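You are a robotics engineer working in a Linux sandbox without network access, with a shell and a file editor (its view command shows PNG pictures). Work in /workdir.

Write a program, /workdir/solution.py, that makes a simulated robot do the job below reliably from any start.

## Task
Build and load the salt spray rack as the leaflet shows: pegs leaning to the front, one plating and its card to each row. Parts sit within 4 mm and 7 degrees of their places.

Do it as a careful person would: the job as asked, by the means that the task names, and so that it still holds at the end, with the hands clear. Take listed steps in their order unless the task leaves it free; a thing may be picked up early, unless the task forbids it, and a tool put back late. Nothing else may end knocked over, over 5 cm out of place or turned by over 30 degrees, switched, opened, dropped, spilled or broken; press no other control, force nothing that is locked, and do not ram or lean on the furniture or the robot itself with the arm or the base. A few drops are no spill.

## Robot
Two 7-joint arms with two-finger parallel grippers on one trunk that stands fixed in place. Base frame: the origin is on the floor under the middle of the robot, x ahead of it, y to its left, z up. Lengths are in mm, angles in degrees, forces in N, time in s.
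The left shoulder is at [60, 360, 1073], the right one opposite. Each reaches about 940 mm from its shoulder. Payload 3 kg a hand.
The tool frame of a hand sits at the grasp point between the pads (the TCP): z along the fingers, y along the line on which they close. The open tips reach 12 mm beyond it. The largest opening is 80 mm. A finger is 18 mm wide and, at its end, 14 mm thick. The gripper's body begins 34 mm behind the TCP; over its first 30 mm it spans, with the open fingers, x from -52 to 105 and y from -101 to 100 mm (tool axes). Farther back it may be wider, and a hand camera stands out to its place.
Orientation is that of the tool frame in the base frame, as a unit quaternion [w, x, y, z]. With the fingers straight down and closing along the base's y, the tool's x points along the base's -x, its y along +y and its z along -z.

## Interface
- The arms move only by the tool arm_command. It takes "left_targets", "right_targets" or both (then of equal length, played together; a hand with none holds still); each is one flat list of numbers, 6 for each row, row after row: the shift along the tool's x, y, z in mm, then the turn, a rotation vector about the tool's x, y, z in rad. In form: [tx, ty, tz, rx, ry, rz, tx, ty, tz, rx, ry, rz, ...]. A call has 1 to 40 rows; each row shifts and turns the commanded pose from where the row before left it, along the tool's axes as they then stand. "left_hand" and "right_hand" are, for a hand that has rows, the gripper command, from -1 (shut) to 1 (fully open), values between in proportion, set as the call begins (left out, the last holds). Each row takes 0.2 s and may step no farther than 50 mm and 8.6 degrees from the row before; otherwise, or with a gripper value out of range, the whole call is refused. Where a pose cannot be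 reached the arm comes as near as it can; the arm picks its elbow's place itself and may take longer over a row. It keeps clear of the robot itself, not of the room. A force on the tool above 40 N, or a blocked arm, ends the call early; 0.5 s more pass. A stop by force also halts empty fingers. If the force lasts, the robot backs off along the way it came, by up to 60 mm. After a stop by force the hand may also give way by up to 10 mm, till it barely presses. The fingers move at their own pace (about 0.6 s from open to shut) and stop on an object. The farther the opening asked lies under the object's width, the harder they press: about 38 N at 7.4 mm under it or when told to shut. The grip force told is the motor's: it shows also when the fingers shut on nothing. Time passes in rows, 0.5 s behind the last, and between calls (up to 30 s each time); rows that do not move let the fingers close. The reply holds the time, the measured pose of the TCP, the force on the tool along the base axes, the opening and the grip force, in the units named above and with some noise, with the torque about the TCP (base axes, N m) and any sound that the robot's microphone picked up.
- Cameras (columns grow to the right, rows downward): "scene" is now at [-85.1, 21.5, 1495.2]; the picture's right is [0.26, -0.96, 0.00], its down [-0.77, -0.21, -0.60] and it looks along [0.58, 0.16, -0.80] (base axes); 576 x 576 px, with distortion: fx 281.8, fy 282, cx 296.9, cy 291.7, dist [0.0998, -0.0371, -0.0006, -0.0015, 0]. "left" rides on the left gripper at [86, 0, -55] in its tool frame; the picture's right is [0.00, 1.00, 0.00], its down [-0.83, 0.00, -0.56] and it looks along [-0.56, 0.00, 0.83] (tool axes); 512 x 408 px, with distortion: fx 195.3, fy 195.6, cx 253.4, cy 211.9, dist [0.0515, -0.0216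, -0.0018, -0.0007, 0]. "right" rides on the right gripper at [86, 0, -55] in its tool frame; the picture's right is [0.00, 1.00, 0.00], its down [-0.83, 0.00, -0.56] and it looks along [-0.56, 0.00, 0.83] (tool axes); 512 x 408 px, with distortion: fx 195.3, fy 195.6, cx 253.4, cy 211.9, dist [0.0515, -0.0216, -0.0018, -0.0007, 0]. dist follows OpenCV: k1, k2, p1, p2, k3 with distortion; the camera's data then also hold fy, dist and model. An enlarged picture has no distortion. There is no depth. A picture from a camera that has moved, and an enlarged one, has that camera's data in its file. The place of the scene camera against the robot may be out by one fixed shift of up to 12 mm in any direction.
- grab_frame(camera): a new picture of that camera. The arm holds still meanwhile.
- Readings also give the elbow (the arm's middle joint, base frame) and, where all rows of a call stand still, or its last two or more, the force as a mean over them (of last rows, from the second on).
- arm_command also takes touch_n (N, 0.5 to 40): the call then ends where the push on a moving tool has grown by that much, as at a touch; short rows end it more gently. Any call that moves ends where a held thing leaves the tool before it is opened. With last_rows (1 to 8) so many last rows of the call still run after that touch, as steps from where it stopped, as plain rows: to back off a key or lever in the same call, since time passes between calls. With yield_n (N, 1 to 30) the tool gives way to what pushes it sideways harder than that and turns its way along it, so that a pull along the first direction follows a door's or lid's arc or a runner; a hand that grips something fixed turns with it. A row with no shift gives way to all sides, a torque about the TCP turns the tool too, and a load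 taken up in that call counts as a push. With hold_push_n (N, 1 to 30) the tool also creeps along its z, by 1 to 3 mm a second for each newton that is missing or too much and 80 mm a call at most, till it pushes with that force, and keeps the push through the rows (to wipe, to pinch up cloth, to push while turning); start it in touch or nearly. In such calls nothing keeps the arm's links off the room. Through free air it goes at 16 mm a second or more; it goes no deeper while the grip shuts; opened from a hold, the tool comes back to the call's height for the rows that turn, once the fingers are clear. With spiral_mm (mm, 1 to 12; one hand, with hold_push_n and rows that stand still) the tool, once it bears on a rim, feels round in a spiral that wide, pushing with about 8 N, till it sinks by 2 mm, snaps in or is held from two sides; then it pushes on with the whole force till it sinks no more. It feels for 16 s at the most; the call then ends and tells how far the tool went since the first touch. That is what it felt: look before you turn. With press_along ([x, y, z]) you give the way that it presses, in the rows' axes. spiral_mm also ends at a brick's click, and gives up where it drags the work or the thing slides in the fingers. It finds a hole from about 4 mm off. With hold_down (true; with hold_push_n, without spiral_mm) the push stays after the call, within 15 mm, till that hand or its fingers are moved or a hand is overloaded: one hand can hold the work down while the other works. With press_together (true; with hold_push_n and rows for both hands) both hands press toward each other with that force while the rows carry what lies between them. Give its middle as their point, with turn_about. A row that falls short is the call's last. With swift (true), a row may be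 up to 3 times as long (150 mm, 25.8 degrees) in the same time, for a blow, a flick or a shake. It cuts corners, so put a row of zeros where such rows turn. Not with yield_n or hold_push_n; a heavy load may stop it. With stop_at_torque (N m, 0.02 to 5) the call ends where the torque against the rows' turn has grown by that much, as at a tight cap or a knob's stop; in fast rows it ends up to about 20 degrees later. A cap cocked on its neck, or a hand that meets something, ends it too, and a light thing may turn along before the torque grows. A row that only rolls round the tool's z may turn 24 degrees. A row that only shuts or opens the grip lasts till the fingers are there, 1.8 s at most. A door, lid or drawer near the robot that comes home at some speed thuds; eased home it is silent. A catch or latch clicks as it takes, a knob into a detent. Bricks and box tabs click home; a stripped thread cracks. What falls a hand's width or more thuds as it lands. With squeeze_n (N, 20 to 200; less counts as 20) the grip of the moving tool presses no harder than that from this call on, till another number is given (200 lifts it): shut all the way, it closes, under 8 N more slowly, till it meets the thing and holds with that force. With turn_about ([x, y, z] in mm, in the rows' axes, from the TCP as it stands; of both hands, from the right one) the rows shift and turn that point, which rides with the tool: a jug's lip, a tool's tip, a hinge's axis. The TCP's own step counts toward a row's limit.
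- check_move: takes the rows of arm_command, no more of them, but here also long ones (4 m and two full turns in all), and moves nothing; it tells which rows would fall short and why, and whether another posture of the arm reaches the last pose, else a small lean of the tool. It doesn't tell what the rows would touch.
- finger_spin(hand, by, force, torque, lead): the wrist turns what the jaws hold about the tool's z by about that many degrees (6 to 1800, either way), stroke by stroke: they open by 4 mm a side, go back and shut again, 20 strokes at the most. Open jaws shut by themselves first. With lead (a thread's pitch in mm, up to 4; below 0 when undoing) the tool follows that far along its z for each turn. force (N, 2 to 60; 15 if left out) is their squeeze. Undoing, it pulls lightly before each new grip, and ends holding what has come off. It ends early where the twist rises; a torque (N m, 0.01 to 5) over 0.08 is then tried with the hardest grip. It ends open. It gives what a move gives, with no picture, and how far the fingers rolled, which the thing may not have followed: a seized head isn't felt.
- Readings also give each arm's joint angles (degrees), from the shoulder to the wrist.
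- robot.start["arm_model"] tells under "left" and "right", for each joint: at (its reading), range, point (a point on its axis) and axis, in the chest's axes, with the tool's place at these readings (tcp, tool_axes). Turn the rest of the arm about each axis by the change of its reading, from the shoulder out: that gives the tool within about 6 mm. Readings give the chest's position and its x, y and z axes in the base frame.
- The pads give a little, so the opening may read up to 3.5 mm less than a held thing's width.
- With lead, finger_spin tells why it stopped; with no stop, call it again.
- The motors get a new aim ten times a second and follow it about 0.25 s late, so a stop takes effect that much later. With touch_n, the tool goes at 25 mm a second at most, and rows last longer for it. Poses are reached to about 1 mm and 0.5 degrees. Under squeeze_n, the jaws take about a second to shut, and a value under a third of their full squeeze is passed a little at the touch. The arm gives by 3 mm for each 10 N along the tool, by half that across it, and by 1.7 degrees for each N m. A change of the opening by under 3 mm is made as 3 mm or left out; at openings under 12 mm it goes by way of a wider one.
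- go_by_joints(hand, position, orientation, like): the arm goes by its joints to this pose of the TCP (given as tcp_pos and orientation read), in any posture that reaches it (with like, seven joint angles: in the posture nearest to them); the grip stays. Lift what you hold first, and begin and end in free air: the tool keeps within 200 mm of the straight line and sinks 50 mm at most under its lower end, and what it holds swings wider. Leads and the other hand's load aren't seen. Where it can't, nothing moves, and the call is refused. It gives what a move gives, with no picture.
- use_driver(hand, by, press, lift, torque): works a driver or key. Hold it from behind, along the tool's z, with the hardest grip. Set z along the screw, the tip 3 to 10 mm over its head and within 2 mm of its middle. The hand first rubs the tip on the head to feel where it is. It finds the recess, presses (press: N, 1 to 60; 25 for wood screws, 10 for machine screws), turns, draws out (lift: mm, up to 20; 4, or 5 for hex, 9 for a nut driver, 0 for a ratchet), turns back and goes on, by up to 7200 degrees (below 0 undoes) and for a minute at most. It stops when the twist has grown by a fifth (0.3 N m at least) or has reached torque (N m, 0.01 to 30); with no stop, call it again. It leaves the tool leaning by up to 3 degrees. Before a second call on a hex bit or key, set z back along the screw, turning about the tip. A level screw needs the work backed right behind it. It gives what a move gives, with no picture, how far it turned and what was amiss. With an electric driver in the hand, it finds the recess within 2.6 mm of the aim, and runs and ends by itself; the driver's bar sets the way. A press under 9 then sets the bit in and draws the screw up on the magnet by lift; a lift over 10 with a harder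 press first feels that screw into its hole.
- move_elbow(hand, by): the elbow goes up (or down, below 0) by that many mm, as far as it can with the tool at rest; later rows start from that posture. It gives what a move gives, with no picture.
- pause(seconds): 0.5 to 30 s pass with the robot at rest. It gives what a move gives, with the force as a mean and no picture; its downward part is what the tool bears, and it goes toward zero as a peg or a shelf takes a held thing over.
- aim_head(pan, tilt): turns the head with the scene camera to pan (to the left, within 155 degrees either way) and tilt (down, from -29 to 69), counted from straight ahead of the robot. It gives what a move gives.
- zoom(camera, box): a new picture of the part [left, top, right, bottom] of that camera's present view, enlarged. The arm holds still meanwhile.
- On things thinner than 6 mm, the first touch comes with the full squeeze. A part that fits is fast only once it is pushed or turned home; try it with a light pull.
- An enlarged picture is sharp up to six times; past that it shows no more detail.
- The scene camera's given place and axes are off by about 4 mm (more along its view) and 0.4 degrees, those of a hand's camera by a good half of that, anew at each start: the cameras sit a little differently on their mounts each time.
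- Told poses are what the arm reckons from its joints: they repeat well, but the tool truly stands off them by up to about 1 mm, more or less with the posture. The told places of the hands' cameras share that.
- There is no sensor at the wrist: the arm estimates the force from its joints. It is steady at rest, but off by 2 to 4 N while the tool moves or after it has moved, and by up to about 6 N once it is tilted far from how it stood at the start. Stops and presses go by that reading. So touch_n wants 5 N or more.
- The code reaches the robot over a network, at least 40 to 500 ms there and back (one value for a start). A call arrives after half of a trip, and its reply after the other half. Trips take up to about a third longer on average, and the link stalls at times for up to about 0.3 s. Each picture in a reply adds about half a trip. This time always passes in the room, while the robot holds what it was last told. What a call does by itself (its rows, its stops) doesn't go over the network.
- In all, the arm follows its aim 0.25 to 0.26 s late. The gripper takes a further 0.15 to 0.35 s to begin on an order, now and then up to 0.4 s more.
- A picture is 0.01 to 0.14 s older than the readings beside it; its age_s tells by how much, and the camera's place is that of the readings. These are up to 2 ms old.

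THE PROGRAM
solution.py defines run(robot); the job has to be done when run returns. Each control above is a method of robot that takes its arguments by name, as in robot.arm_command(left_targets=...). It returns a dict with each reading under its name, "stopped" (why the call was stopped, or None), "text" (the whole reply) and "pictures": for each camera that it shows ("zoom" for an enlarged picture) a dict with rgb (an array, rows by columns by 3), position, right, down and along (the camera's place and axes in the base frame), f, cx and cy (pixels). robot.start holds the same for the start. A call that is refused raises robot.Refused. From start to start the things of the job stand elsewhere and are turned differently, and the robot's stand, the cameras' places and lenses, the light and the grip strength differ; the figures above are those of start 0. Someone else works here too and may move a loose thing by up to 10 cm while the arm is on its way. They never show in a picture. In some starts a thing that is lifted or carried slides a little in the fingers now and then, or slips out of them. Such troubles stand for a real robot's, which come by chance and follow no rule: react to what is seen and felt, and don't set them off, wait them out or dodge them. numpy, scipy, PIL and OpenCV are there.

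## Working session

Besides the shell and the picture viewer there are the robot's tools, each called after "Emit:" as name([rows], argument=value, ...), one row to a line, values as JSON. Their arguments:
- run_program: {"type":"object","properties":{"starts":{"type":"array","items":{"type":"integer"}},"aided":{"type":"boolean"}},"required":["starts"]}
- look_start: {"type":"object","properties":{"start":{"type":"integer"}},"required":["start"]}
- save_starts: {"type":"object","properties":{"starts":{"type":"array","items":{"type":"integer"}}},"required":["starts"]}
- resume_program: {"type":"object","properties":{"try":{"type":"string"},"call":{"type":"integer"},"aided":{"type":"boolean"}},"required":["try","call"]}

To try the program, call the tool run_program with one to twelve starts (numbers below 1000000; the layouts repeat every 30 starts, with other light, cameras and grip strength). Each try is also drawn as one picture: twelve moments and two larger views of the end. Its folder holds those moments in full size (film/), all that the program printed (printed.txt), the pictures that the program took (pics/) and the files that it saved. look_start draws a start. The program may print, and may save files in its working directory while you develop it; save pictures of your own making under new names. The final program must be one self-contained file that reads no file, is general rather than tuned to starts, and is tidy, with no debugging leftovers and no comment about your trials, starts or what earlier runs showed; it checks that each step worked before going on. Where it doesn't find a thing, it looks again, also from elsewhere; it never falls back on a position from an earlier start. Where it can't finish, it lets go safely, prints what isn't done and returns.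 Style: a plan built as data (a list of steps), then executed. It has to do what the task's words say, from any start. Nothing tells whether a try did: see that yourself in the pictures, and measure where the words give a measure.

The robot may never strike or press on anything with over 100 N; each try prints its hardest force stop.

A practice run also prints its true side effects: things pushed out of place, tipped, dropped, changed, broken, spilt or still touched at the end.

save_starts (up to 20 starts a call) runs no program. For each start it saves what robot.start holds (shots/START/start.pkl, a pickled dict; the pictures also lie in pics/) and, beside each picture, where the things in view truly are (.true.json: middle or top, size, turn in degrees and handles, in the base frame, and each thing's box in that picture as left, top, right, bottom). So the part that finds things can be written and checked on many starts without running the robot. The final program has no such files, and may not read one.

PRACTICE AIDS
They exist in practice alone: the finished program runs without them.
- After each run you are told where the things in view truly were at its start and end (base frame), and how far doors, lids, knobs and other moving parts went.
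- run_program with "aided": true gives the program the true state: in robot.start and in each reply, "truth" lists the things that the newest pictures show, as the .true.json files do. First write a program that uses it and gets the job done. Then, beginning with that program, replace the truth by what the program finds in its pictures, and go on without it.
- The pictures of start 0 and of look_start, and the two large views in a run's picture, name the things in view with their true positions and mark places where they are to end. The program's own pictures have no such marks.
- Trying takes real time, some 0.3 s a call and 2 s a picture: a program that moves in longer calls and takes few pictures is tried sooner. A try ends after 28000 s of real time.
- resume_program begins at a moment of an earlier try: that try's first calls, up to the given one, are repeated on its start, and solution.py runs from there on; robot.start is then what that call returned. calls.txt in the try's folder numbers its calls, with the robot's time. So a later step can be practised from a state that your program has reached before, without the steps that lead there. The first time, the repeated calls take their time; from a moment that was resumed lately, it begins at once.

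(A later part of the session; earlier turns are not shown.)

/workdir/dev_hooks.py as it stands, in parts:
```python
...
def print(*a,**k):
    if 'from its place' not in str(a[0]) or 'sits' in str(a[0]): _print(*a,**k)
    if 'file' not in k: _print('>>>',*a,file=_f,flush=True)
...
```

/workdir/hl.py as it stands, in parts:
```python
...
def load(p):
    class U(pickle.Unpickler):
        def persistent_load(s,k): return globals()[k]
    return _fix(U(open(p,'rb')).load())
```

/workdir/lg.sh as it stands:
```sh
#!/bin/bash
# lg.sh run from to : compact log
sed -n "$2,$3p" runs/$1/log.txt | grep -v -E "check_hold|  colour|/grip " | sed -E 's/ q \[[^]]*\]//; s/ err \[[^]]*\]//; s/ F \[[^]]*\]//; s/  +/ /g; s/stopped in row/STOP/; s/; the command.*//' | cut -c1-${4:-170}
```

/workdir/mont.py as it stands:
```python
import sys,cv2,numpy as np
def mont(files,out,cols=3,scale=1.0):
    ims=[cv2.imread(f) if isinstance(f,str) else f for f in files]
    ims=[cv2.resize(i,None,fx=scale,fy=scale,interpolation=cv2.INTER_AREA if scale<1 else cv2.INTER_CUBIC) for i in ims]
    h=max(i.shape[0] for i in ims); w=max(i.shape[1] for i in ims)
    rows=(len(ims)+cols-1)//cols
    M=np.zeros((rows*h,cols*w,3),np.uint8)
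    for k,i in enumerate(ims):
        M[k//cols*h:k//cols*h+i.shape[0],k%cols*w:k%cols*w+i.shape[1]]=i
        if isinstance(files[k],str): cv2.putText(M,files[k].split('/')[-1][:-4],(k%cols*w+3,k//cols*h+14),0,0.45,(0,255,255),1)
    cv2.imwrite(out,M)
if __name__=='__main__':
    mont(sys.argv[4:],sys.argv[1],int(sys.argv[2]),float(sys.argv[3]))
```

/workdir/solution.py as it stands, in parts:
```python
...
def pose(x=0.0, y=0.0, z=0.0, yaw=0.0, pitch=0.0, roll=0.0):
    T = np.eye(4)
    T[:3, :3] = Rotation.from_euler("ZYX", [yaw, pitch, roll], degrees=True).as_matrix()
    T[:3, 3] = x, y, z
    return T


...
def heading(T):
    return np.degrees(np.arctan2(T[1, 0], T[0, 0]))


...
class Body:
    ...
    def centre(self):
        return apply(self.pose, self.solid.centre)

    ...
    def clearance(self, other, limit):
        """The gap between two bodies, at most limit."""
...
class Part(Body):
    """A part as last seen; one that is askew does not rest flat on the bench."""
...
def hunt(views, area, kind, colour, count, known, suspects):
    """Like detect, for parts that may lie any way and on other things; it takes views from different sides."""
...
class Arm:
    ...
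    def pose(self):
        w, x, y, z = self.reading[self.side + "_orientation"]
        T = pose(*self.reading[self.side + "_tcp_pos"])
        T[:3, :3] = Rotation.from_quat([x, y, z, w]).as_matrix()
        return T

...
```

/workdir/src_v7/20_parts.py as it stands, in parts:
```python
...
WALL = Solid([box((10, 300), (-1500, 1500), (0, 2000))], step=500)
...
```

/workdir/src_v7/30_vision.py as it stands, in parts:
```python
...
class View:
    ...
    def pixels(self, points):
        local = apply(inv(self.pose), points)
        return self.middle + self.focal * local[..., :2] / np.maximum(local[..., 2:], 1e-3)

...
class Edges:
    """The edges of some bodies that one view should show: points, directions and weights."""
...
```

View /workdir/m.png

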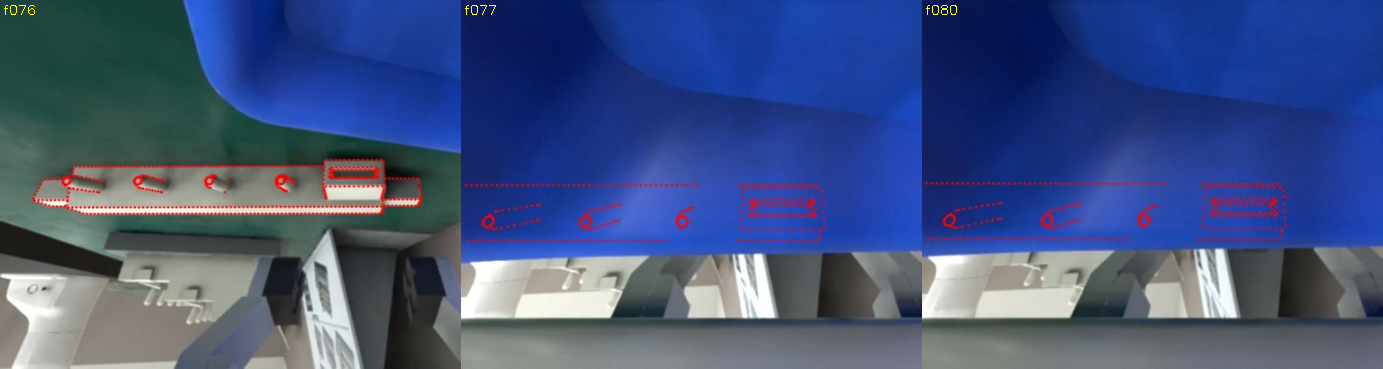

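```bash
cd /workdir && ./lg.sh 038_start58 259 282 190; echo ...; ./lg.sh 038_start58 326 475 190
```

```text
 costs []
 to_seat None 0.0s
 costs [10.9 12.4 12.6 34.3 36.6]
 to_take left [478.8 410.8 763.8 81.7 30. 179.8] tilt 30 w 32.6 cramp 1.0 0.4s
392s l travel/go/go 16 [481.9 443. 818.9] w 39.0 0.1 
 fit#89 sight bar [2.3 0.8 0.8 0.1 0.2 0.5] sup 0.35 f 297
>>> back bar: the part is not where it was seen
396s l travel/go/go 8 [ 563.2 396.8 1080.8] w 39.0 0.1 
401s l travel/go/go 8 [549.6 581.2 975.9] w 79.6 0.0 
 hunt#90 bar white ['0.84[552. 376.9 769.2 -8. 0. -0.2]'] 10.7s
 truth [([553.0, 376.0, 768.0], -8.0, 0)]
415s l travel/go/go 20 [495. 316.9 987.3] w 79.6 0.1 
419s l travel/go/go 14 [493.6 433.5 988.3] w 79.6 0.0 
 hunt#91 bar white ['0.68[527.7 378.5 767.6 -8.1 -0.2 -0. ]'] 10.0s
 truth [([553.0, 376.0, 768.0], -8.0, 0)]
 costs [ 7.9 8.8 9.4 10.3 10.3]
 to_seat left [ 508.9 381.2 765.6 171.9 0.2 -180. ] tilt 0 w 24.0 cramp 0.0 -> [ 488.9 160.7 844. 87. 0. -180. ] tilt 0 w 24.0 cramp 0.8 3.6s
432s l travel/go/go 7 [509. 380.7 831.1] w 79.6 0.0 
 fit#92 sight bar [-1.9 0.5 1.7 -0.1 0.1 -0. ] sup 0.54 f 232
>>> back bar: the part is not where it was seen
440s l travel/go/go 19 [ 547.8 403.3 1059.7] w 31.2 0.1 
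...
570s l travel/go/go 19 [ 548.7 403.5 1059.3] w 31.4 0.1 
575s l travel/go/go 8 [525.6 573.7 976.4] w 79.6 0.1 
 hunt#102 bar white ['0.65A[528.8 378.6 767.8 -7.8 -0.8 -3.5]'] 10.3s
 truth [([553.0, 376.0, 768.0], -8.0, 0)]
590s l travel/go/go 20 [ 532. 377.4 1021.4] w 79.6 0.1 
594s l travel/go/go 14 [469.2 434.1 989.4] w 79.6 0.1 
 hunt#103 bar white ['0.69[528.8 378.1 767.9 -8.4 -0.6 -3.2]'] 11.5s
 truth [([553.0, 376.0, 768.0], -8.0, 0)]
 costs [ 8. 9.5 11.1 11.2 13.6]
 to_seat left [ 510.1 380.7 765.7 171.6 0.6 -176.8] tilt 3 w 24.0 cramp 0.0 -> [ 488.9 160.7 844. 87. 0. -180. ] tilt 0 w 24.0 cramp 0.8 4.7s
606s l raise_elbow [469.2 433.9 989.4] elbow [42.0, 428.9, 1391.9] [47.1, 397.1, 1396.9] 
608s l travel/go/go 7 [510.5 385. 830.1] w 79.6 0.0 
 fit#104 sight bar [-1.3 0.9 1.2 0. 0. 0.1] sup 0.62 f 230
614s l take/seize/feel 13 [508.7 381. 766.8] w 30.8 0.0 
 fit#105 sight bar [ 0.3 0.2 -0.2 -0. -0. -0.1] sup 0.44 f 184
617s l lift/go/go 2 [508.1 383.2 802.5] w 23.8 28.5 
622s l travel/go/go 19 [490.4 161.2 893.3] w 23.8 28.4 heard=thud, thud, thud, thud
 fit#111 aim base [-1. 0.1 1. -0. -0. -0.1] sup 0.84 f 184
626s l see_through/insert/feel 7 [487.8 152.1 867.8] w 23.8 28.8 
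 fit#117 aim base [ 0.2 0.1 0.8 -0.2 0.2 0.1] sup 0.81 f 184
631s l see_through/insert/feel 12 [486.7 147.4 841.2] w 23.8 28.4 
634s l release/go/go 3 [486.6 147.6 891.2] w 29.6 0.2 
 fit#118 measure base [-0.3 0. 0.8 -0.1 0. 0. ] sup 0.85 f 184
 fit#119 measure bar [ 1.4 -2. -0.7 0.1 0.1 0.6] sup 0.36 f 184
636s l travel/go/go 3 [484.9 119.7 946.9] w 29.6 0.1 
 fit#120 measure base [-1.1 0.1 0.7 -0. 0.1 0.1] sup 0.84 f 199
 fit#121 measure bar [ 3.5 -0.1 -0.5 0. -0.1 -0.1] sup 0.33 f 199
>>> back bar: the part is not at its place
643s l travel/go/go 14 [483.8 139.5 949.1] w 80.0 0.0 
 fit#122 measure base [-0.4 -0.9 0.5 -0.1 -0.1 0.1] sup 0.80 f 184
 fit#123 measure bar [-1. -0.5 -0.8 -0. -0. -0.1] sup 0.25 f 184
650s l travel/go/go 26 [490.5 143.4 949.5] w 80.0 0.1 
 fit#124 measure base [ 0.5 0.8 0.4 0.1 0. -0. ] sup 0.82 f 184
 fit#125 measure bar [-0.2 0.3 0.2 0.1 0. 0.2] sup 0.30 f 184
658s l travel/go/go 32 [ 327.3 699.3 1128.2] w 80.0 0.1 
660s r raise_elbow [ 328.8 -699.6 1130.4] elbow [-60.8, -421.8, 1369.9] [16.0, -340.8, 1396.0] 
666s r travel/go/go 20 [ 488. 7.3 1023.9] w 23.9 0.0 
673s r travel/go/go 20 [ 330.1 -700.5 1131. ] w 80.0 0.1 
679s l travel/go/go 20 [ 483.4 270.9 1018.3] w 80.0 0.0 
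 hunt#126 bar white ['0.88A[509. 129.6 830.7 -80.2 -19.7 -12.1]'] 6.9s
 truth [([509.0, 130.0, 830.0], -80.0, 23)]
690s l travel/go/go 14 [ 491.6 127.6 1002.1] w 80.0 0.1 
697s l travel/go/go 26 [ 508.2 131.7 1022.9] w 80.0 0.1 
 hunt#127 bar white ['0.87A[509.3 128.9 830. -80.2 -20.1 -12.3]'] 7.9s
 truth [([509.0, 130.0, 830.0], -80.0, 23)]
 costs [ 12.4 16.7 145.8 154.8 163.2]
 to_seat left [ 524. 63.4 870.7 -174.5 -11.5 -159.5] tilt 23 w 32.6 cramp 1.0 -> [483.1 65. 861.5 176.9 0. 180. ] tilt 0 w 32.6 cramp 0.4 2.5s
711s l travel/go/go 30 [533.5 86.7 929.9] w 80.0 0.1 
 fit#128 sight bar [-0.4 0.5 0.6 0.2 -0.6 0.2] sup 0.87 f 296
717s l take/seize/feel 14 [522.7 63.4 871.6] w 40.1 0.1 
 fit#129 sight bar [-0.3 -0. -0.1 0.1 0.2 0. ] sup 0.94 f 256
720s l lift/go/go 2 [528.3 73.8 904. ] w 33.1 29.1 
724s l travel/go/go 7 [482.5 68.6 911.4] w 23.9 0.0 STOP 7 (left hand): the held thing left the tool
>>> back bar: the part slipped out of the fingers
728s l travel/go/go 13 [485.3 101.1 968. ] w 23.9 0.0 
 fit#130 measure base [-0.6 0.3 0.8 0. -0. 0. ] sup 0.86 f 263
 fit#131 measure bar [ 3.4 -0.2 -0.4 0. -0. -0. ] sup 0.38 f 263
733s l travel/go/go 8 [455. 169.6 920.1] w 79.6 0.0 
 fit#132 measure base [-1. -0.2 1.1 -0.1 0. -0. ] sup 0.86 f 214
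 fit#133 measure bar [-1.7 -0.8 -0.6 0.2 -0.1 -0.2] sup 0.30 f 214
738s l travel/go/go 16 [ 328.7 699.9 1129.6] w 79.6 0.1 
743s r travel/go/go 20 [ 412.4 35.8 1022.4] w 80.0 0.0 
748s r travel/go/go 14 [ 534.5 102.5 1065.4] w 80.0 0.1 
 hunt#134 bar white ['0.49A[514.9 103.5 824.4 88.7 23.2 96.9]'] 7.0s
 truth [([503.0, 129.0, 830.0], -87.0, 22)]
756s r raise_elbow [ 534.2 102.9 1064.9] elbow [249.9, -267.1, 1322.0] [205.9, -234.0, 1337.2] 
759s r travel/go/go 8 [514.5 16.5 992.6] w 80.0 0.0 
765s r travel/go/go 20 [ 331.9 -700.6 1130.2] w 80.0 0.1 
770s l travel/go/go 17 [499.8 114.1 997.9] w 79.6 0.1 
 hunt#135 bar white ['0.87A[502.4 128.1 829.5 -86.7 -19.6 -9.7]'] 6.4s
 truth [([503.0, 129.0, 830.0], -87.0, 22)]
 costs [ 14.7 21.4 104.8 108.6 116.6]
 to_seat left [ 508.9 60.9 869.8 -180. -9.1 -160.1] tilt 22 w 32.6 cramp 1.0 -> [483.1 65. 861.5 176.9 0. 180. ] tilt 0 w 32.6 cramp 5.5 2.8s
780s l travel/go/go 9 [519.3 83.1 931.2] w 79.6 0.1 
 fit#136 sight bar [ 0.2 0.7 1. -0.3 -1. 0.3] sup 0.92 f 296
785s l take/seize/feel 14 [508. 61.3 871.3] w 39.5 0.1 
 fit#137 sight bar [-0.4 -0.1 -0.2 0.1 0.1 0.1] sup 0.89 f 256
788s l lift/go/go 2 [512.9 71.2 904.3] w 33.1 30.4 
792s l travel/go/go 7 [483.3 67.4 910.8] w 23.6 0.1 STOP 7 (left hand): the held thing left the tool
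>>> back bar: the part slipped out of the fingers
798s l travel/go/go 26 [464.3 143.8 946.9] w 23.6 0.1 
 fit#138 measure base [0.3 0.4 0.9 0.1 0. 0.1] sup 0.87 f 184
 fit#139 measure bar [ 3.8 -1.6 -1.3 0. 0.1 -0.1] sup 0.42 f 184
805s l travel/go/go 14 [485.2 146.1 949.2] w 79.6 0.0 
 fit#140 measure base [-0.4 0.2 0.9 0.1 -0. 0. ] sup 0.88 f 228
 fit#141 measure bar [ 3.3 0.8 -0.8 0. -0.2 -0. ] sup 0.54 f 228
811s l travel/go/go 19 [ 332.7 700.8 1128.7] w 79.6 0.2 
816s r travel/go/go 20 [ 501.3 -5.3 1023. ] w 80.0 0.0 
 fit#142 review bar [ 2.2 -0.7 -1. -1.3 1.7 -0.5] sup 0.55 f 326
 costs [15.6 15.7 20.1 23.1 44.4]
 to_seat right [488.3 65.4 861.5 -3.6 1.5 178.6] tilt 2 w 32.6 cramp 1.0 -> [483.1 65. 861.5 -3.1 0. 180. ] tilt 0 w 32.6 cramp 6.3 0.7s
821s r travel/go/go 14 [489.8 66.6 927.2] w 80.0 0.0 
 fit#143 sight bar [-6. -5.3 3.1 -0.9 0.2 0.9] sup 0.35 f 302
>>> back bar: the part is not where it was seen
 costs [7.5 7.5 7.6 7.6 8.1]
 to_seat right [ 464.9 -159.3 780. -81.7 15.1 -180. ] tilt 15 w 17.0 cramp 0.0 -> [ 434.3 220.8 850.1 -32. 1.9 -172.6] tilt 8 w 17.0 cramp 0.8 1.2s
825s r raise_elbow [489.7 66.7 927.2] elbow [237.0, -271.1, 1332.8] [214.0, -248.0, 1338.0] 
829s r travel/go/go 12 [ 465.6 -159.4 845.2] w 40.1 0.0 
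 fit#144 sight nut [-3.9 -0.7 0.1 0. -0. 1.2] sup 0.03 f 909
>>> gold nut 1: the part is not where it was seen
833s r travel/go/go 5 [ 465.1 -147.8 968.9] w 23.9 0.0 
 fit#145 review nut [ 0.3 0.2 0. -0. 0. 0.8] sup 0.06 f 361
 fit#146 review nut [0. 0. 0. 0. 0. 0.] sup 0.00 f 361
 fit#147 review nut [0. 0. 0. 0. 0. 0.] sup 0.00 f 361
 fit#148 review nut [0. 0. 0. 0. 0. 0.] sup 0.00 f 361
 fit#149 review nut [0. 0. 0. 0. 0. 0.] sup 0.00 f 361
840s r travel/go/go 14 [ 408.1 -157.9 939.8] w 80.0 0.1 
 hunt#150 bar white [] 0.1s
 truth [([491.0, 128.0, 830.0], -92.0, 21)]
 hunt#151 nut black [] 1.2s
 hunt#152 nut gold [] 0.4s
 truth [([416.0, -210.0, 768.0], -88.0, 0), ([464.0, -160.0, 768.0], -88.0, 0), ([414.0, -162.0, 768.0], -88.0, 0)]
 hunt#153 nut silver [] 12.3s
 truth [([412.0, -114.0, 768.0], -88.0, 0)]
852s r travel/go/go 14 [ 464.4 -352. 971.5] w 80.0 0.0 
 fit#154 review nut [-2.6 1. 0.2 0. 0. -0.9] sup 0.71 f 281
```

```bash
cd /workdir && d=runs/038_start58; python3 mont.py m.png 3 0.9 $d/f089.jpg $d/f092.jpg $d/f105.jpg $d/f111.jpg $d/f144.jpg $d/f145.jpg;  python3 mont.py m2.png 1 1.0 $d/f090.jpg $d/f091.jpg; sed -n 1,30p $d/log.txt | cut -c1-150 | grep -E 'fit|detect'; grep -n heard $d/log.txt | sed -E 's/ err.*heard/ heard/' | head
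```

```text
  detect base grey 1 ['0.91[434.6 151.5 751.3 -92.8   0.1  -0.1]'] 0.4s
  detect base grey 1 ['0.81[433.4 150.1 750.7 -92.9   0.1  -0. ]'] 0.1s
  detect leaflet paper 1 ['0.94[567.  148.  751.2 -89.8   0.1  -0.2]'] 0.5s
  fit#1 calibrate pads [ 0.3 -0.3 -1.3 -0.   0.   0.1] sup 0.95 f 618
  fit#2 calibrate pads [-2.7  1.2  5.2 -0.  -0.  -0. ] sup 0.95 f 618
  detect base grey 1 ['0.88[437.9 145.1 750.3 -93.    0.   -0.1]'] 0.2s
  detect leaflet paper 1 ['0.94[572.  142.9 751.1 -89.8   0.1  -0.2]'] 0.3s
  detect stand wood 4 ['0.79[ 645.  -188.5  750.   -81.3    0.     0.1]'] 0.2s
  detect tray white 4 ['0.71[ 388.9 -163.   750.2    2.5   -0.2   -0. ]'] 0.4s
  detect bar white 4 ['0.81[489.8 428.2 749.9  -3.5  -0.    0.1]', '0.77[429.9 335.7 750.2 -11.3   0.    0.1]', '0.72[452.6 494.6 749.   -2.4   0.2   
  detect end white 4 ['0.89[290.   65.9 750.    6.3  -0.2  -0. ]', '0.86[284.4 252.9 749.6  -1.5  -0.2   0.1]'] 5.8s
  detect card green 4 [] 0.3s
  detect card red 4 [] 0.3s
  detect card blue 4 ['0.74[ 652.6 -237.5  754.7  -82.9   -0.     0. ]'] 0.5s
  detect nut black 4 ['0.78[ 314.8 -165.9  752.9   31.1   -0.    -0. ]', '0.78[ 364.6 -163.8  752.9   30.3   -0.    -0. ]', '0.76[ 466.2 -207.1  752.9
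  detect nut gold 4 ['0.79[ 366.7 -211.7  753.    31.    -0.    -0. ]', '0.72[ 416.8 -209.4  753.1   34.4   -0.     0. ]', '0.70[ 464.9 -159.3  753.  
  detect nut silver 4 ['0.80[ 317.5 -213.7  753.    35.8    0.    -0. ]', '0.77[ 363.4 -116.   753.    35.6   -0.     0. ]', '0.77[ 313.6 -118.1  753.
347:622s l travel/go/go 19 [490.4 161.2 893.3] heard=thud, thud, thud, thud
```

View /workdir/m.png

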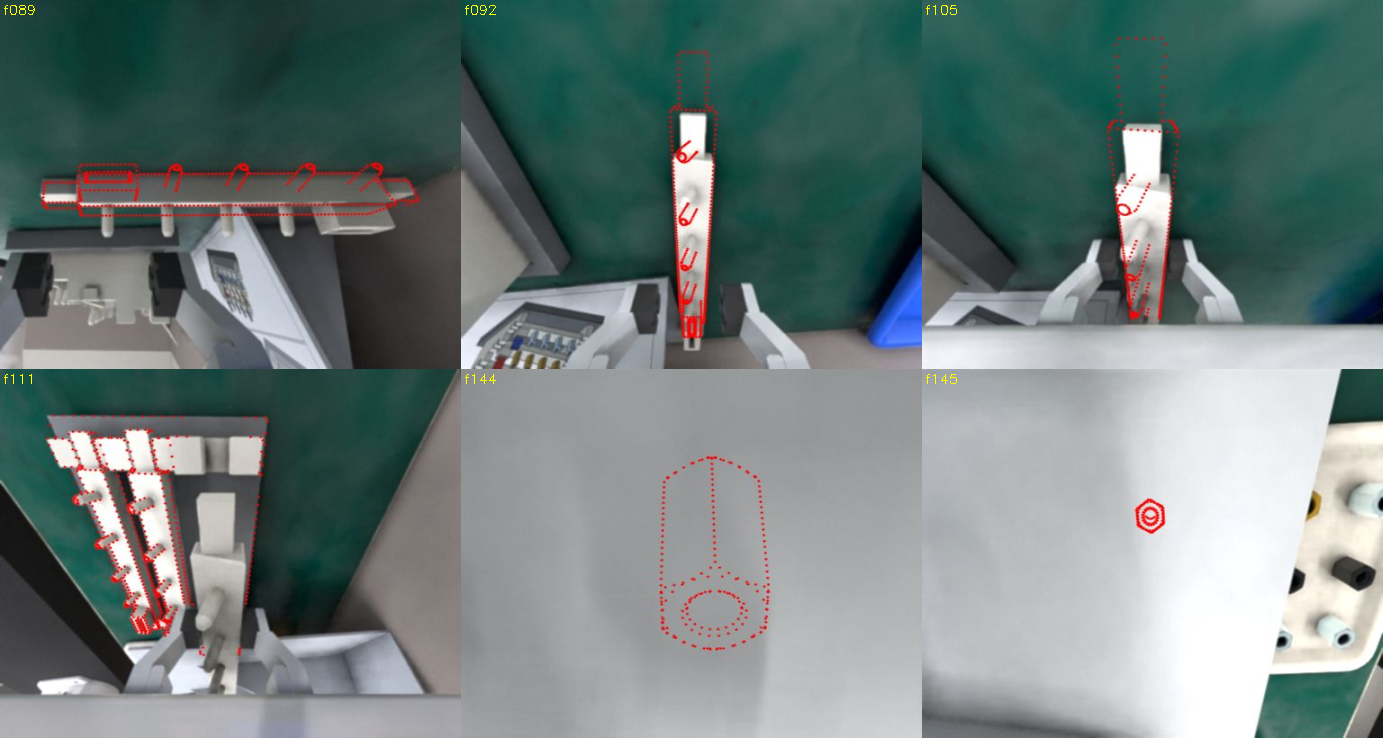

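View /workdir/m2.png

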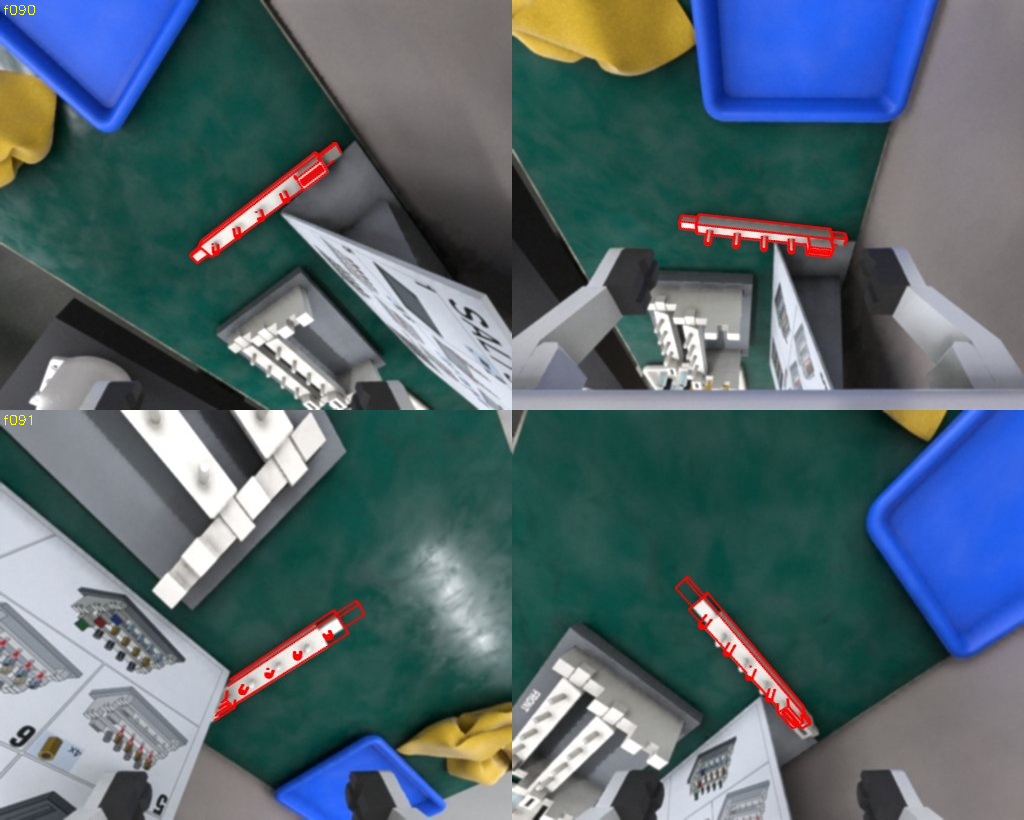

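```bash
cd /workdir && d=runs/038_start58; ls $d/film; python3 - <<'E'
import cv2,glob,numpy as np
from mont import mont
d='runs/038_start58'
fs=sorted(glob.glob(d+'/film/*.png'))
ims=[cv2.resize(cv2.imread(f)[150:400,150:450],None,fx=1.7,fy=1.7,interpolation=cv2.INTER_CUBIC) for f in fs[:4]]
ims+=[cv2.imread(d+'/f126.jpg')[:,:512],cv2.imread(d+'/f126.jpg')[:,512:]]
mont(ims,'m.png',3,1.0)
E
```

```text
00_0s.png
01_124s.png
02_342s.png
03_821s.png
04_1323s.png
05_2016s.png
06_3255s.png
07_4027s.png
08_4955s.png
09_6102s.png
10_7503s.png
11_9105s.png
```

View /workdir/m.png

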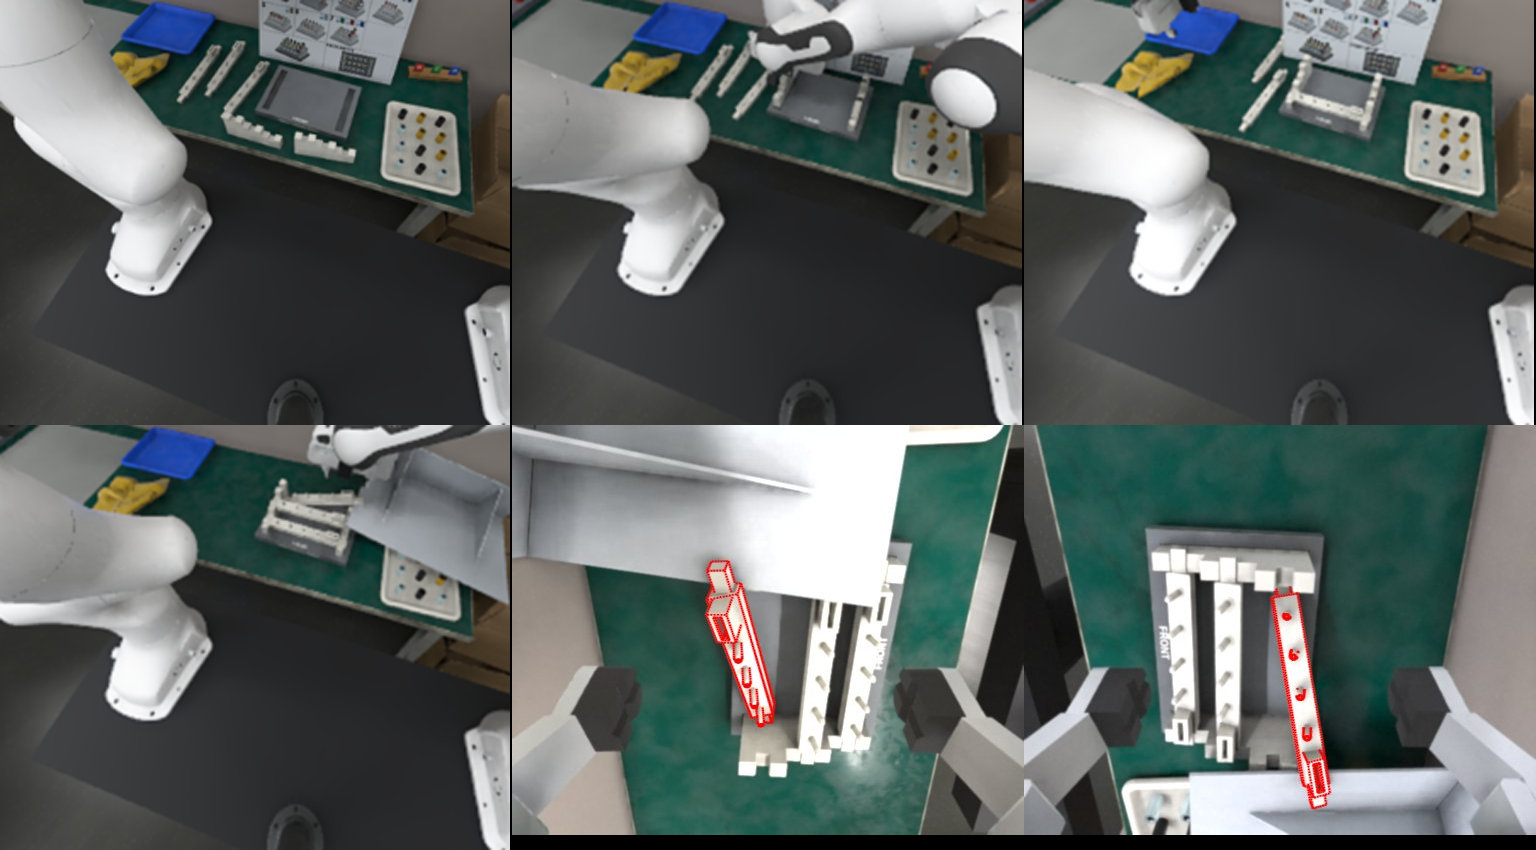

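```bash
cd /workdir && cat hl.py | head -30; cat > t14.py <<'E'
import sys
from hl import *
import solution as S
views,area,kind,colour,count,known,tr=load(sys.argv[1])
old=S.best_apart
def ba(rated,known,count):
    for q,b in sorted(rated,key=lambda r:-r[0])[:5]:
        print(round(q,2),b.centre.round(0),round(S.heading(b.pose)),b.askew,[(len(o.solid.points),round(b.clearance(o,0),1)) for o in known if b.clearance(o,0)<0])
    return old(rated,known,count)
S.best_apart=ba
sus=[S.Part(S.BAR,S.pose(552,376.9,750,-8),'white',S.BARS)]
S.hunt(views,area,kind,colour,count,known,sus)
E
python3 t14.py runs/038_start58/h091.pkl; for s in "20 blue" "57 green" "59 blue"; do set -- $s; n=$(grep -n "$2 card: practice" runs/038_start$1/log.txt | head -1 | cut -d: -f1); echo "== $1"; ./lg.sh 038_start$1 $((n+1)) $((n+45)) 170 | grep -v -E 'travel|costs|raise_el' | head -24; done
```

```text
# loads a hunt dump
import pickle,glob,sys
__name__='x'
exec(''.join(open(f).read() for f in sorted(glob.glob('src/*.py'))))
np.set_printoptions(precision=2,suppress=True,linewidth=200)
def _fix(o):
    if isinstance(o,dict) and '_class' in o:
        c=globals()[o['_class']]; x=c.__new__(c); x.__dict__.update({k:_fix(v) for k,v in o.items() if k!='_class'})
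        if c is View: x.rgb=x.rgb.astype(np.float32); x.heed=np.ones(x.rgb.shape[:2],np.float32)
        return x
    if isinstance(o,(list,tuple)): return type(o)(_fix(v) for v in o)
    return o
def load(p):
    class U(pickle.Unpickler):
        def persistent_load(s,k): return globals()[k]
    return _fix(U(open(p,'rb')).load())
0.76 [550. 366. 768.] -8 True [(453, np.float64(-18.0))]
0.71 [569. 373. 768.] -8 True [(453, np.float64(-7.7))]
0.7 [550. 375. 767.] 172 False [(453, np.float64(-5.0))]
0.69 [528. 378. 768.] -8 False [(453, np.float64(-1.8))]
0.68 [549. 365. 767.] 172 False [(453, np.float64(-18.9))]
== 20
 hunt#411 card blue [] 0.2s
 truth [([440.0, -32.0, 752.0], 56.0, 90)]
 hunt#412 card blue ['0.82[ 439.4 -29. 751.7 -124. -0. -90. ]'] 3.3s
 truth [([440.0, -32.0, 752.0], 56.0, 90)]
 hunt#413 card blue ['0.95[ 440. -31.7 752.9 -123.9 -0. -90. ]'] 5.4s
 truth [([440.0, -32.0, 752.0], 56.0, 90)]
 to_seat None 0.5s
 to_take right [ 438.4 -34.2 764.1 -123.9 15. -180. ] tilt 15 w 40.0 cramp 0.0 2.3s
 fit#414 sight card [ 0.7 -0.1 -1.1 0.1 -0.1 -0.2] sup 0.99 f 980
1339s r take/seize/feel 15 [438.7 -34.9 764.4] w 46.9 0.1 STOP 15 (right hand): the force on the tool passed its limit at 40 N (the readings are from after th
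 fit#415 sight card [ 0.1 0.7 -0.1 0.1 -0.1 0.1] sup 0.99 f 804
1341s r take/seize/feel 1 [438.8 -34.8 764.4] w 46.9 0.1 STOP 1 (right hand): the force on the tool changed by as much as was asked
1343s r lift/go/go 2 [438.7 -34.8 798.7] w 39.2 20.1 
 to_bench [ 459.4 -38.1 764.5 -150. 14.8 -179.9] tilt 15 w 40.0 cramp 0.0 27.8s
1358s r move_aside/set_down/feel 16 [459.5 -38.1 764.4] w 39.2 20.0 STOP 14 (right hand): the force on the tool changed by as much as was asked
1361s r release/go/go 3 [448.7 -45. 812.7] w 46.2 0.0 
 hunt#421 card blue ['0.89[ 462.8 -36.8 752.2 -149.9 0.1 -89.8]'] 5.6s
 truth [([462.0, -37.0, 752.0], 30.0, 90)]
== 57
962s l see_through/recover/feel 3 [727.2 83. 874.7] w 48.6 0.1 
 fit#350 review card [-7.8 -0.4 -1.9 -0. -0.1 3.4] sup 0.66 f 369
 fit#351 review card [-3.5 2.6 -0.2 0. -0. 7.5] sup 1.00 f 369
 hunt#352 card green [] 1.7s
 fit#353 review card [ 2.6 2.4 0.1 0. -0. -2.9] sup 0.59 f 265
 fit#354 review card [-2.5 -0.8 -0.1 0. -0. 1.8] sup 0.68 f 265
 hunt#355 card green ['0.92A[727.7 88. 770.9 93.8 0.1 15.3]'] 2.6s
 to_seat None 0.4s
 to_take None 0.3s
 to_nudge left [728. 77.5 804.6 165. 30. 164. ] tilt 34 w 7.0 cramp 3.3 by [-16.6 -61.8] 15.3s
 fit#356 sight card [ 0.1 -0. -0.5 0.1 -0.9 -2.2] sup 0.94 f 678
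1015s l move_aside/nudge/feel 13 [728.3 74.1 825.9] w 13.7 0.1 STOP 11 (left hand): the force on the tool changed by as much as was asked
>>> green card: the hand touched something on its way down
1017s l see_through/recover/feel 3 [728.5 73. 866.4] w 13.7 0.0 
 to_seat None 0.7s
 to_take None 0.6s
 to_nudge left [726. 74. 806.2 165. 30. 180. ] tilt 30 w 7.0 cramp 3.6 by [-16.6 -61.8] 20.1s
 fit#357 sight card [ 0.4 0.2 -0.2 -0.5 1.2 -0.6] sup 0.89 f 709
== 59
1544s r see_through/recover/feel 3 [577.4 44.2 909.2] w 48.3 0.1 
 fit#390 review card [ 0.2 -0.2 -0.1 -0. 0. -0.2] sup 0.83 f 325
 hunt#391 bar white [] 2.3s
 truth [([575.0, 516.0, 762.0], 16.0, 90)]
 hunt#392 card blue [] 0.4s
 truth [([653.0, 54.0, 752.0], -95.0, 90)]
 fit#393 review nut [ 0.8 -1.1 -0.3 0. -0. -4.5] sup 0.68 f 338
 fit#394 review nut [ 3.4 -0. -0.7 0. 0. 0.2] sup 0.59 f 338
 fit#395 review card [ 1.5 -0.9 0. -0. -0. 2.3] sup 0.71 f 338
 hunt#396 bar white [] 9.4s
 truth [([575.0, 516.0, 762.0], 16.0, 90)]
 hunt#397 card blue ['1.03[654. 53.1 751.1 85.6 0. -90. ]'] 4.6s
 truth [([653.0, 54.0, 752.0], -95.0, 90)]
 to_seat None 0.4s
 to_take None 0.7s
 to_nudge left [ 644.2 2.2 775.1 165. 15. -172. ] tilt 17 w 73.0 cramp 3.3 by [ 0. -100.] 35.8s
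 fit#398 sight card [-1.6 1.6 1.4 0. 0.1 -0.2] sup 0.83 f 877
1617s l move_aside/nudge/feel 12 [642.2 3.3 781.8] w 80.0 0.0 
1619s l move_aside/nudge/feel 4 [643. 4.3 775.6] w 80.0 0.0 
1624s l move_aside/nudge/feel 21 [643.4 -95.3 773.4] w 80.0 0.1 
1626s l nudge/go/go 3 [645.8 -86.6 837.8] w 80.0 0.1 
 hunt#399 bar white [] 2.8s
 truth [([575.0, 516.0, 762.0], 16.0, 90)]
 hunt#400 card blue ['0.95[657. -11.5 753.2 -94.6 0. -90. ]'] 3.4s
```

```bash
cd /workdir && for s in "20 blue 46 110" "57 green 1 110" "59 blue 46 140"; do set -- $s; n=$(grep -n "$2 card: practice" runs/038_start$1/log.txt | head -1 | cut -d: -f1); echo "== $1"; ./lg.sh 038_start$1 $((n+$3)) $((n+$4)) 140 | grep -v -E 'travel|costs|raise_el|hunt.*bar|575.0|574.0|review|to_seat None|recover' | head -26; done
```

```text
== 20
 to_seat right [474.3 -56.7 764.3 120.1 -44.8 179.9] tilt 45 w 24.0 cramp 0.2 -> [468.1 62.8 852. 174. 45. 180. ] tilt 45 w 24.0 cramp 4.1 3
 fit#422 sight card [-1.1 0.1 0.2 0. 0. 0.2] sup 0.83 f 980
1385s r take/seize/feel 15 [477.8 -63.7 775.3] w 30.8 0.1 STOP 15 (right hand): the force on the tool changed by as much as was asked
>>> blue card: the hand touched something on its way down
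 to_seat right [473.2 -56.6 764.5 120.3 -44.8 179.9] tilt 45 w 24.0 cramp 8.1 -> [468.1 62.8 852. 174. 45. 180. ] tilt 45 w 24.0 cramp 4.1 0
 fit#423 sight card [-0. -0.3 0. 0. 0. 0. ] sup 0.82 f 980
1393s r take/seize/feel 15 [478.6 -65. 777.1] w 31.1 0.2 STOP 14 (right hand): the force on the tool changed by as much as was asked
>>> blue card: the hand touched something on its way down
 to_seat right [ 470.7 -52.5 764.6 -59.7 29.8 -179.9] tilt 30 w 24.0 cramp 0.0 -> [468. 62.8 847. -6. -60. 180. ] tilt 60 w 24.0 cramp 10.4 
 fit#424 sight card [ 1.1 -0.1 0.1 -0. -0. -0.3] sup 0.64 f 980
1406s r take/seize/feel 14 [476.4 -57.8 778.6] w 31.1 0.5 STOP 13 (right hand): the force on the tool changed by as much as was asked
>>> blue card: the hand touched something on its way down
 to_seat right [471.7 -52.6 764.6 120. -29.8 179.9] tilt 30 w 24.0 cramp 0.0 -> [468. 62.8 847. 174. 60. 180. ] tilt 60 w 24.0 cramp 10.4 0.
 fit#425 sight card [-0.7 -0. -0.5 -0. -0. 0.1] sup 0.96 f 960
1419s r take/seize/feel 15 [473.3 -56.8 776.4] w 31.1 0.0 STOP 15 (right hand): the force on the tool passed its limit at 40 N (the readings
>>> blue card: the hand touched something on its way down
 to_seat right [ 471. -52.6 764.1 -59.9 29.8 -179.9] tilt 30 w 24.0 cramp 8.0 -> [468. 62.8 847. -6. -60. 180. ] tilt 60 w 24.0 cramp 10.4 0
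 fit#426 sight card [ 0.8 -0.2 0.5 -0. 0. -0.1] sup 0.55 f 980
>>> blue card: the part is not where it was seen
 hunt#427 card blue ['0.94[ 461.5 -36.1 752.1 -149.9 0. -90. ]'] 2.7s
 truth [([462.0, -37.0, 752.0], 30.0, 90)]
 to_seat right [ 470.6 -51.6 764.2 -59.9 30. -180. ] tilt 30 w 24.0 cramp 8.0 -> [468. 62.8 847. -6. -60. 180. ] tilt 60 w 24.0 cramp 10.4 2
 fit#428 sight card [ 1.3 -1.4 0.3 -0. -0. -0.2] sup 0.55 f 980
>>> blue card: the part is not where it was seen
 hunt#429 card blue ['0.93[ 463.4 -36.6 752.1 -150. 0. -90. ]'] 3.6s
 truth [([462.0, -37.0, 752.0], 30.0, 90)]
== 57
 hunt#352 card green [] 1.7s
 hunt#355 card green ['0.92A[727.7 88. 770.9 93.8 0.1 15.3]'] 2.6s
 to_take None 0.3s
 to_nudge left [728. 77.5 804.6 165. 30. 164. ] tilt 34 w 7.0 cramp 3.3 by [-16.6 -61.8] 15.3s
 fit#356 sight card [ 0.1 -0. -0.5 0.1 -0.9 -2.2] sup 0.94 f 678
1015s l move_aside/nudge/feel 13 [728.3 74.1 825.9] w 13.7 0.1 STOP 11 (left hand): the force on the tool changed by as much as was asked
>>> green card: the hand touched something on its way down
 to_take None 0.6s
 to_nudge left [726. 74. 806.2 165. 30. 180. ] tilt 30 w 7.0 cramp 3.6 by [-16.6 -61.8] 20.1s
 fit#357 sight card [ 0.4 0.2 -0.2 -0.5 1.2 -0.6] sup 0.89 f 709
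1033s l move_aside/nudge/feel 12 [726.4 74.5 829. ] w 13.7 0.1 STOP 11 (left hand): the force on the tool changed by as much as was asked
>>> green card: the hand touched something on its way down
 to_take None 0.6s
 to_nudge left [ 734.6 36.2 811.2 -165. 45. -172. ] tilt 46 w 73.0 cramp 1.3 by [-16.6 -61.8] 20.0s
 fit#358 sight card [ 0.7 0.3 -0.6 1.2 0.7 1.1] sup 0.95 f 571
1055s l move_aside/nudge/feel 13 [734.9 36.7 818.3] w 80.0 0.0 STOP 13 (left hand): the force on the tool changed by as much as was asked
>>> green card: the hand touched something on its way down
 to_take None 0.3s
 to_nudge left [ 713.7 38.9 811.8 165. 30. -172. ] tilt 31 w 73.0 cramp 3.1 by [-16.6 -61.8] 20.0s
 fit#359 sight card [-0.3 0.3 0.3 -0.8 0.4 -0.6] sup 0.91 f 720
1074s l move_aside/nudge/feel 12 [713.5 39.8 826.6] w 80.0 0.0 STOP 12 (left hand): the force on the tool changed by as much as was asked
>>> green card: the hand touched something on its way down
 to_take None 0.3s
 to_nudge left [735. 36.8 810.7 15. -45. 172. ] tilt 46 w 73.0 cramp 1.7 by [-16.6 -61.8] 13.9s
 fit#360 sight card [-0.6 0.2 0.4 -0. 1.2 0.1] sup 0.94 f 991
1099s l move_aside/nudge/feel 13 [733.7 34.9 817.4] w 80.0 0.0 
== 59
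 truth [([658.0, -12.0, 752.0], -94.0, 90)]
 to_take left [654.1 -11.3 764.3 175.4 15. 180. ] tilt 15 w 24.0 cramp 35.5 3.1s
 fit#401 sight card [-0.7 0.2 -0.6 0. 0.1 0.1] sup 0.82 f 980
1648s l take/seize/feel 15 [654.2 -11.2 764.4] w 31.4 0.1 
 fit#402 sight card [-0.1 -0. -0.2 -0. -0.1 0.1] sup 0.84 f 980
1651s l lift/go/go 2 [654. -10.5 799.1] w 22.8 24.7 
 to_bench [579.1 400.6 763.1 120. 15.4 180. ] tilt 15 w 24.0 cramp 0.0 12.9s
1667s l move_aside/set_down/feel 16 [579. 400.6 764.4] w 22.8 24.4 STOP 13 (left hand): the force on the tool changed by as much as was aske
1670s l release/go/go 3 [572.1 411.5 812.6] w 29.8 0.0 
 hunt#409 card blue ['0.96[ 580.9 397. 752.1 -150. -0.1 -90. ]'] 3.1s
 truth [([581.0, 397.0, 752.0], -150.0, 90)]
 to_seat left [ 571.9 412.5 764.2 120.1 30. -179.9] tilt 30 w 24.0 cramp 0.0 -> [473.6 123.9 847. 1.5 -60. 180. ] tilt 60 w 24.0 cramp 10.4 
 fit#410 sight card [-0.4 1.3 0.5 -0.1 -0.1 -0.1] sup 0.92 f 980
1694s l take/seize/feel 14 [571. 414.5 765.2] w 30.6 0.0 
 fit#411 sight card [0. 0. 0. 0. 0. 0.] sup 0.00 f 980
>>> blue card: the part is not where it was seen
 hunt#413 card blue ['0.87[ 580.9 396.8 752.5 -150.2 0.1 -90. ]'] 4.9s
 truth [([581.0, 397.0, 752.0], -150.0, 90)]
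 hunt#415 card blue ['0.95[ 580.9 396.9 751.5 -149.9 0. -90. ]'] 3.5s
 truth [([581.0, 397.0, 752.0], -150.0, 90)]
 to_seat left [571.8 412.5 763.6 120.1 30. 180. ] tilt 30 w 24.0 cramp 0.5 -> [473.6 123.9 847. 1.5 -60. 180. ] tilt 60 w 24.0 cramp 10.4 2.
 fit#416 sight card [-0.6 1.5 0.9 -0.1 -0. -0.1] sup 0.84 f 980
1742s l take/seize/feel 14 [571.3 415.5 765.1] w 30.8 0.0 
 fit#417 sight card [0. 0. 0. 0. 0. 0.] sup 0.00 f 980
>>> blue card: the part is not where it was seen
 hunt#419 card blue ['0.87[ 581.8 397.3 751.6 -150.2 0.1 -90. ]'] 3.1s
```

```bash
cd /workdir && grep -E 'detect (tray|leaflet|stand)' runs/038_start20/log.txt runs/038_start57/log.txt | cut -c1-140; grep -E '^(1385|1406|1419)s' runs/038_start20/log.txt | sed -E 's/ q .*//' ; grep -E '^(1015|1055|1074)s' runs/038_start57/log.txt | sed -E 's/ q .*//'; cat > ov.py <<'E'
import sys
exec(open('hl.py').read())
def show(p,out):
    views,area,kind,colour,count,known,tr=load(p); ims=[]
    for v in views:
        im=np.ascontiguousarray(np.clip(v.rgb[...,::-1]*1.2,0,255).astype(np.uint8))
        for b in known:
            if b.solid is WALL: continue
            try:
                for u in v.pixels(Edges(v,[b],known).points): cv2.circle(im,tuple(np.round(u*16).astype(int)),12,(0,0,255),-1,cv2.LINE_AA,4)
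            except Exception as e: pass
        ims.append(im)
    return np.hstack(ims)
cv2.imwrite('m.png',np.vstack([show(p,None) for p in sys.argv[1:]]))
E
python3 ov.py runs/038_start20/h427.pkl runs/038_start57/h355.pkl
```

```text
runs/038_start20/log.txt:  detect leaflet paper 1 ['0.96[672.  120.8 751.1 -87.6   0.2  -0.2]'] 0.3s
runs/038_start20/log.txt:  detect leaflet paper 1 ['0.96[674.4 122.7 751.  -87.8   0.3  -0.2]'] 0.3s
runs/038_start20/log.txt:  detect stand wood 4 ['0.84[ 674.8 -240.5  750.1  -96.    -0.     0.1]'] 0.2s
runs/038_start20/log.txt:  detect tray white 4 ['0.71[ 512.9 -173.3  749.9    1.6    0.2   -0. ]'] 0.6s
runs/038_start57/log.txt:  detect leaflet paper 1 ['0.94[723.8 225.4 751.1 -89.1   0.   -0.2]'] 0.3s
runs/038_start57/log.txt:  detect leaflet paper 1 ['0.94[727.9 228.9 750.5 -87.7   0.3  -0.1]'] 0.3s
runs/038_start57/log.txt:  detect stand wood 4 ['0.84[769.4 -97.2 750.2 -91.   -0.    0. ]'] 0.2s
runs/038_start57/log.txt:  detect tray white 4 ['0.75[567.4 -59.2 750.7   1.1  -0.1  -0.1]'] 0.3s
1385s r take/seize/feel 15 [477.8 -63.7 775.3] err [  1.6   0.4 -13.6   0.1  -0.1   0.1] w 30.8 0.1 F [-2.1, 2.2, 2.6]
1406s r take/seize/feel 14 [476.4 -57.8 778.6] err [ -1.   -1.5 -15.5  -0.3   0.   -0.1] w 31.1 0.5 F [-3.5, 0.9, 4.5]
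1419s r take/seize/feel 15 [473.3 -56.8 776.4] err [  2.   -0.1 -13.    0.4  -0.    0.2] w 31.1 0.0 F [-1.6, 1.5, 4.2]
1015s l move_aside/nudge/feel 13 [728.3  74.1 825.9] err [ -8.8   0.5 -13.5   0.1  -0.2   0.1] w 13.7 0.1 F [2.1, -0.4, 1.1]
1055s l move_aside/nudge/feel 13 [734.9  36.7 818.3] err [-1.   0.1 -1.5  0.1 -0.4  0.2] w 80.0 0.0 F [0.7, -2.4, 0.8]
1074s l move_aside/nudge/feel 12 [713.5  39.8 826.6] err [-4.2 -0.5 -7.4 -0.2  0.  -0. ] w 80.0 0.0 F [1.5, -1.7, 0.9]
```

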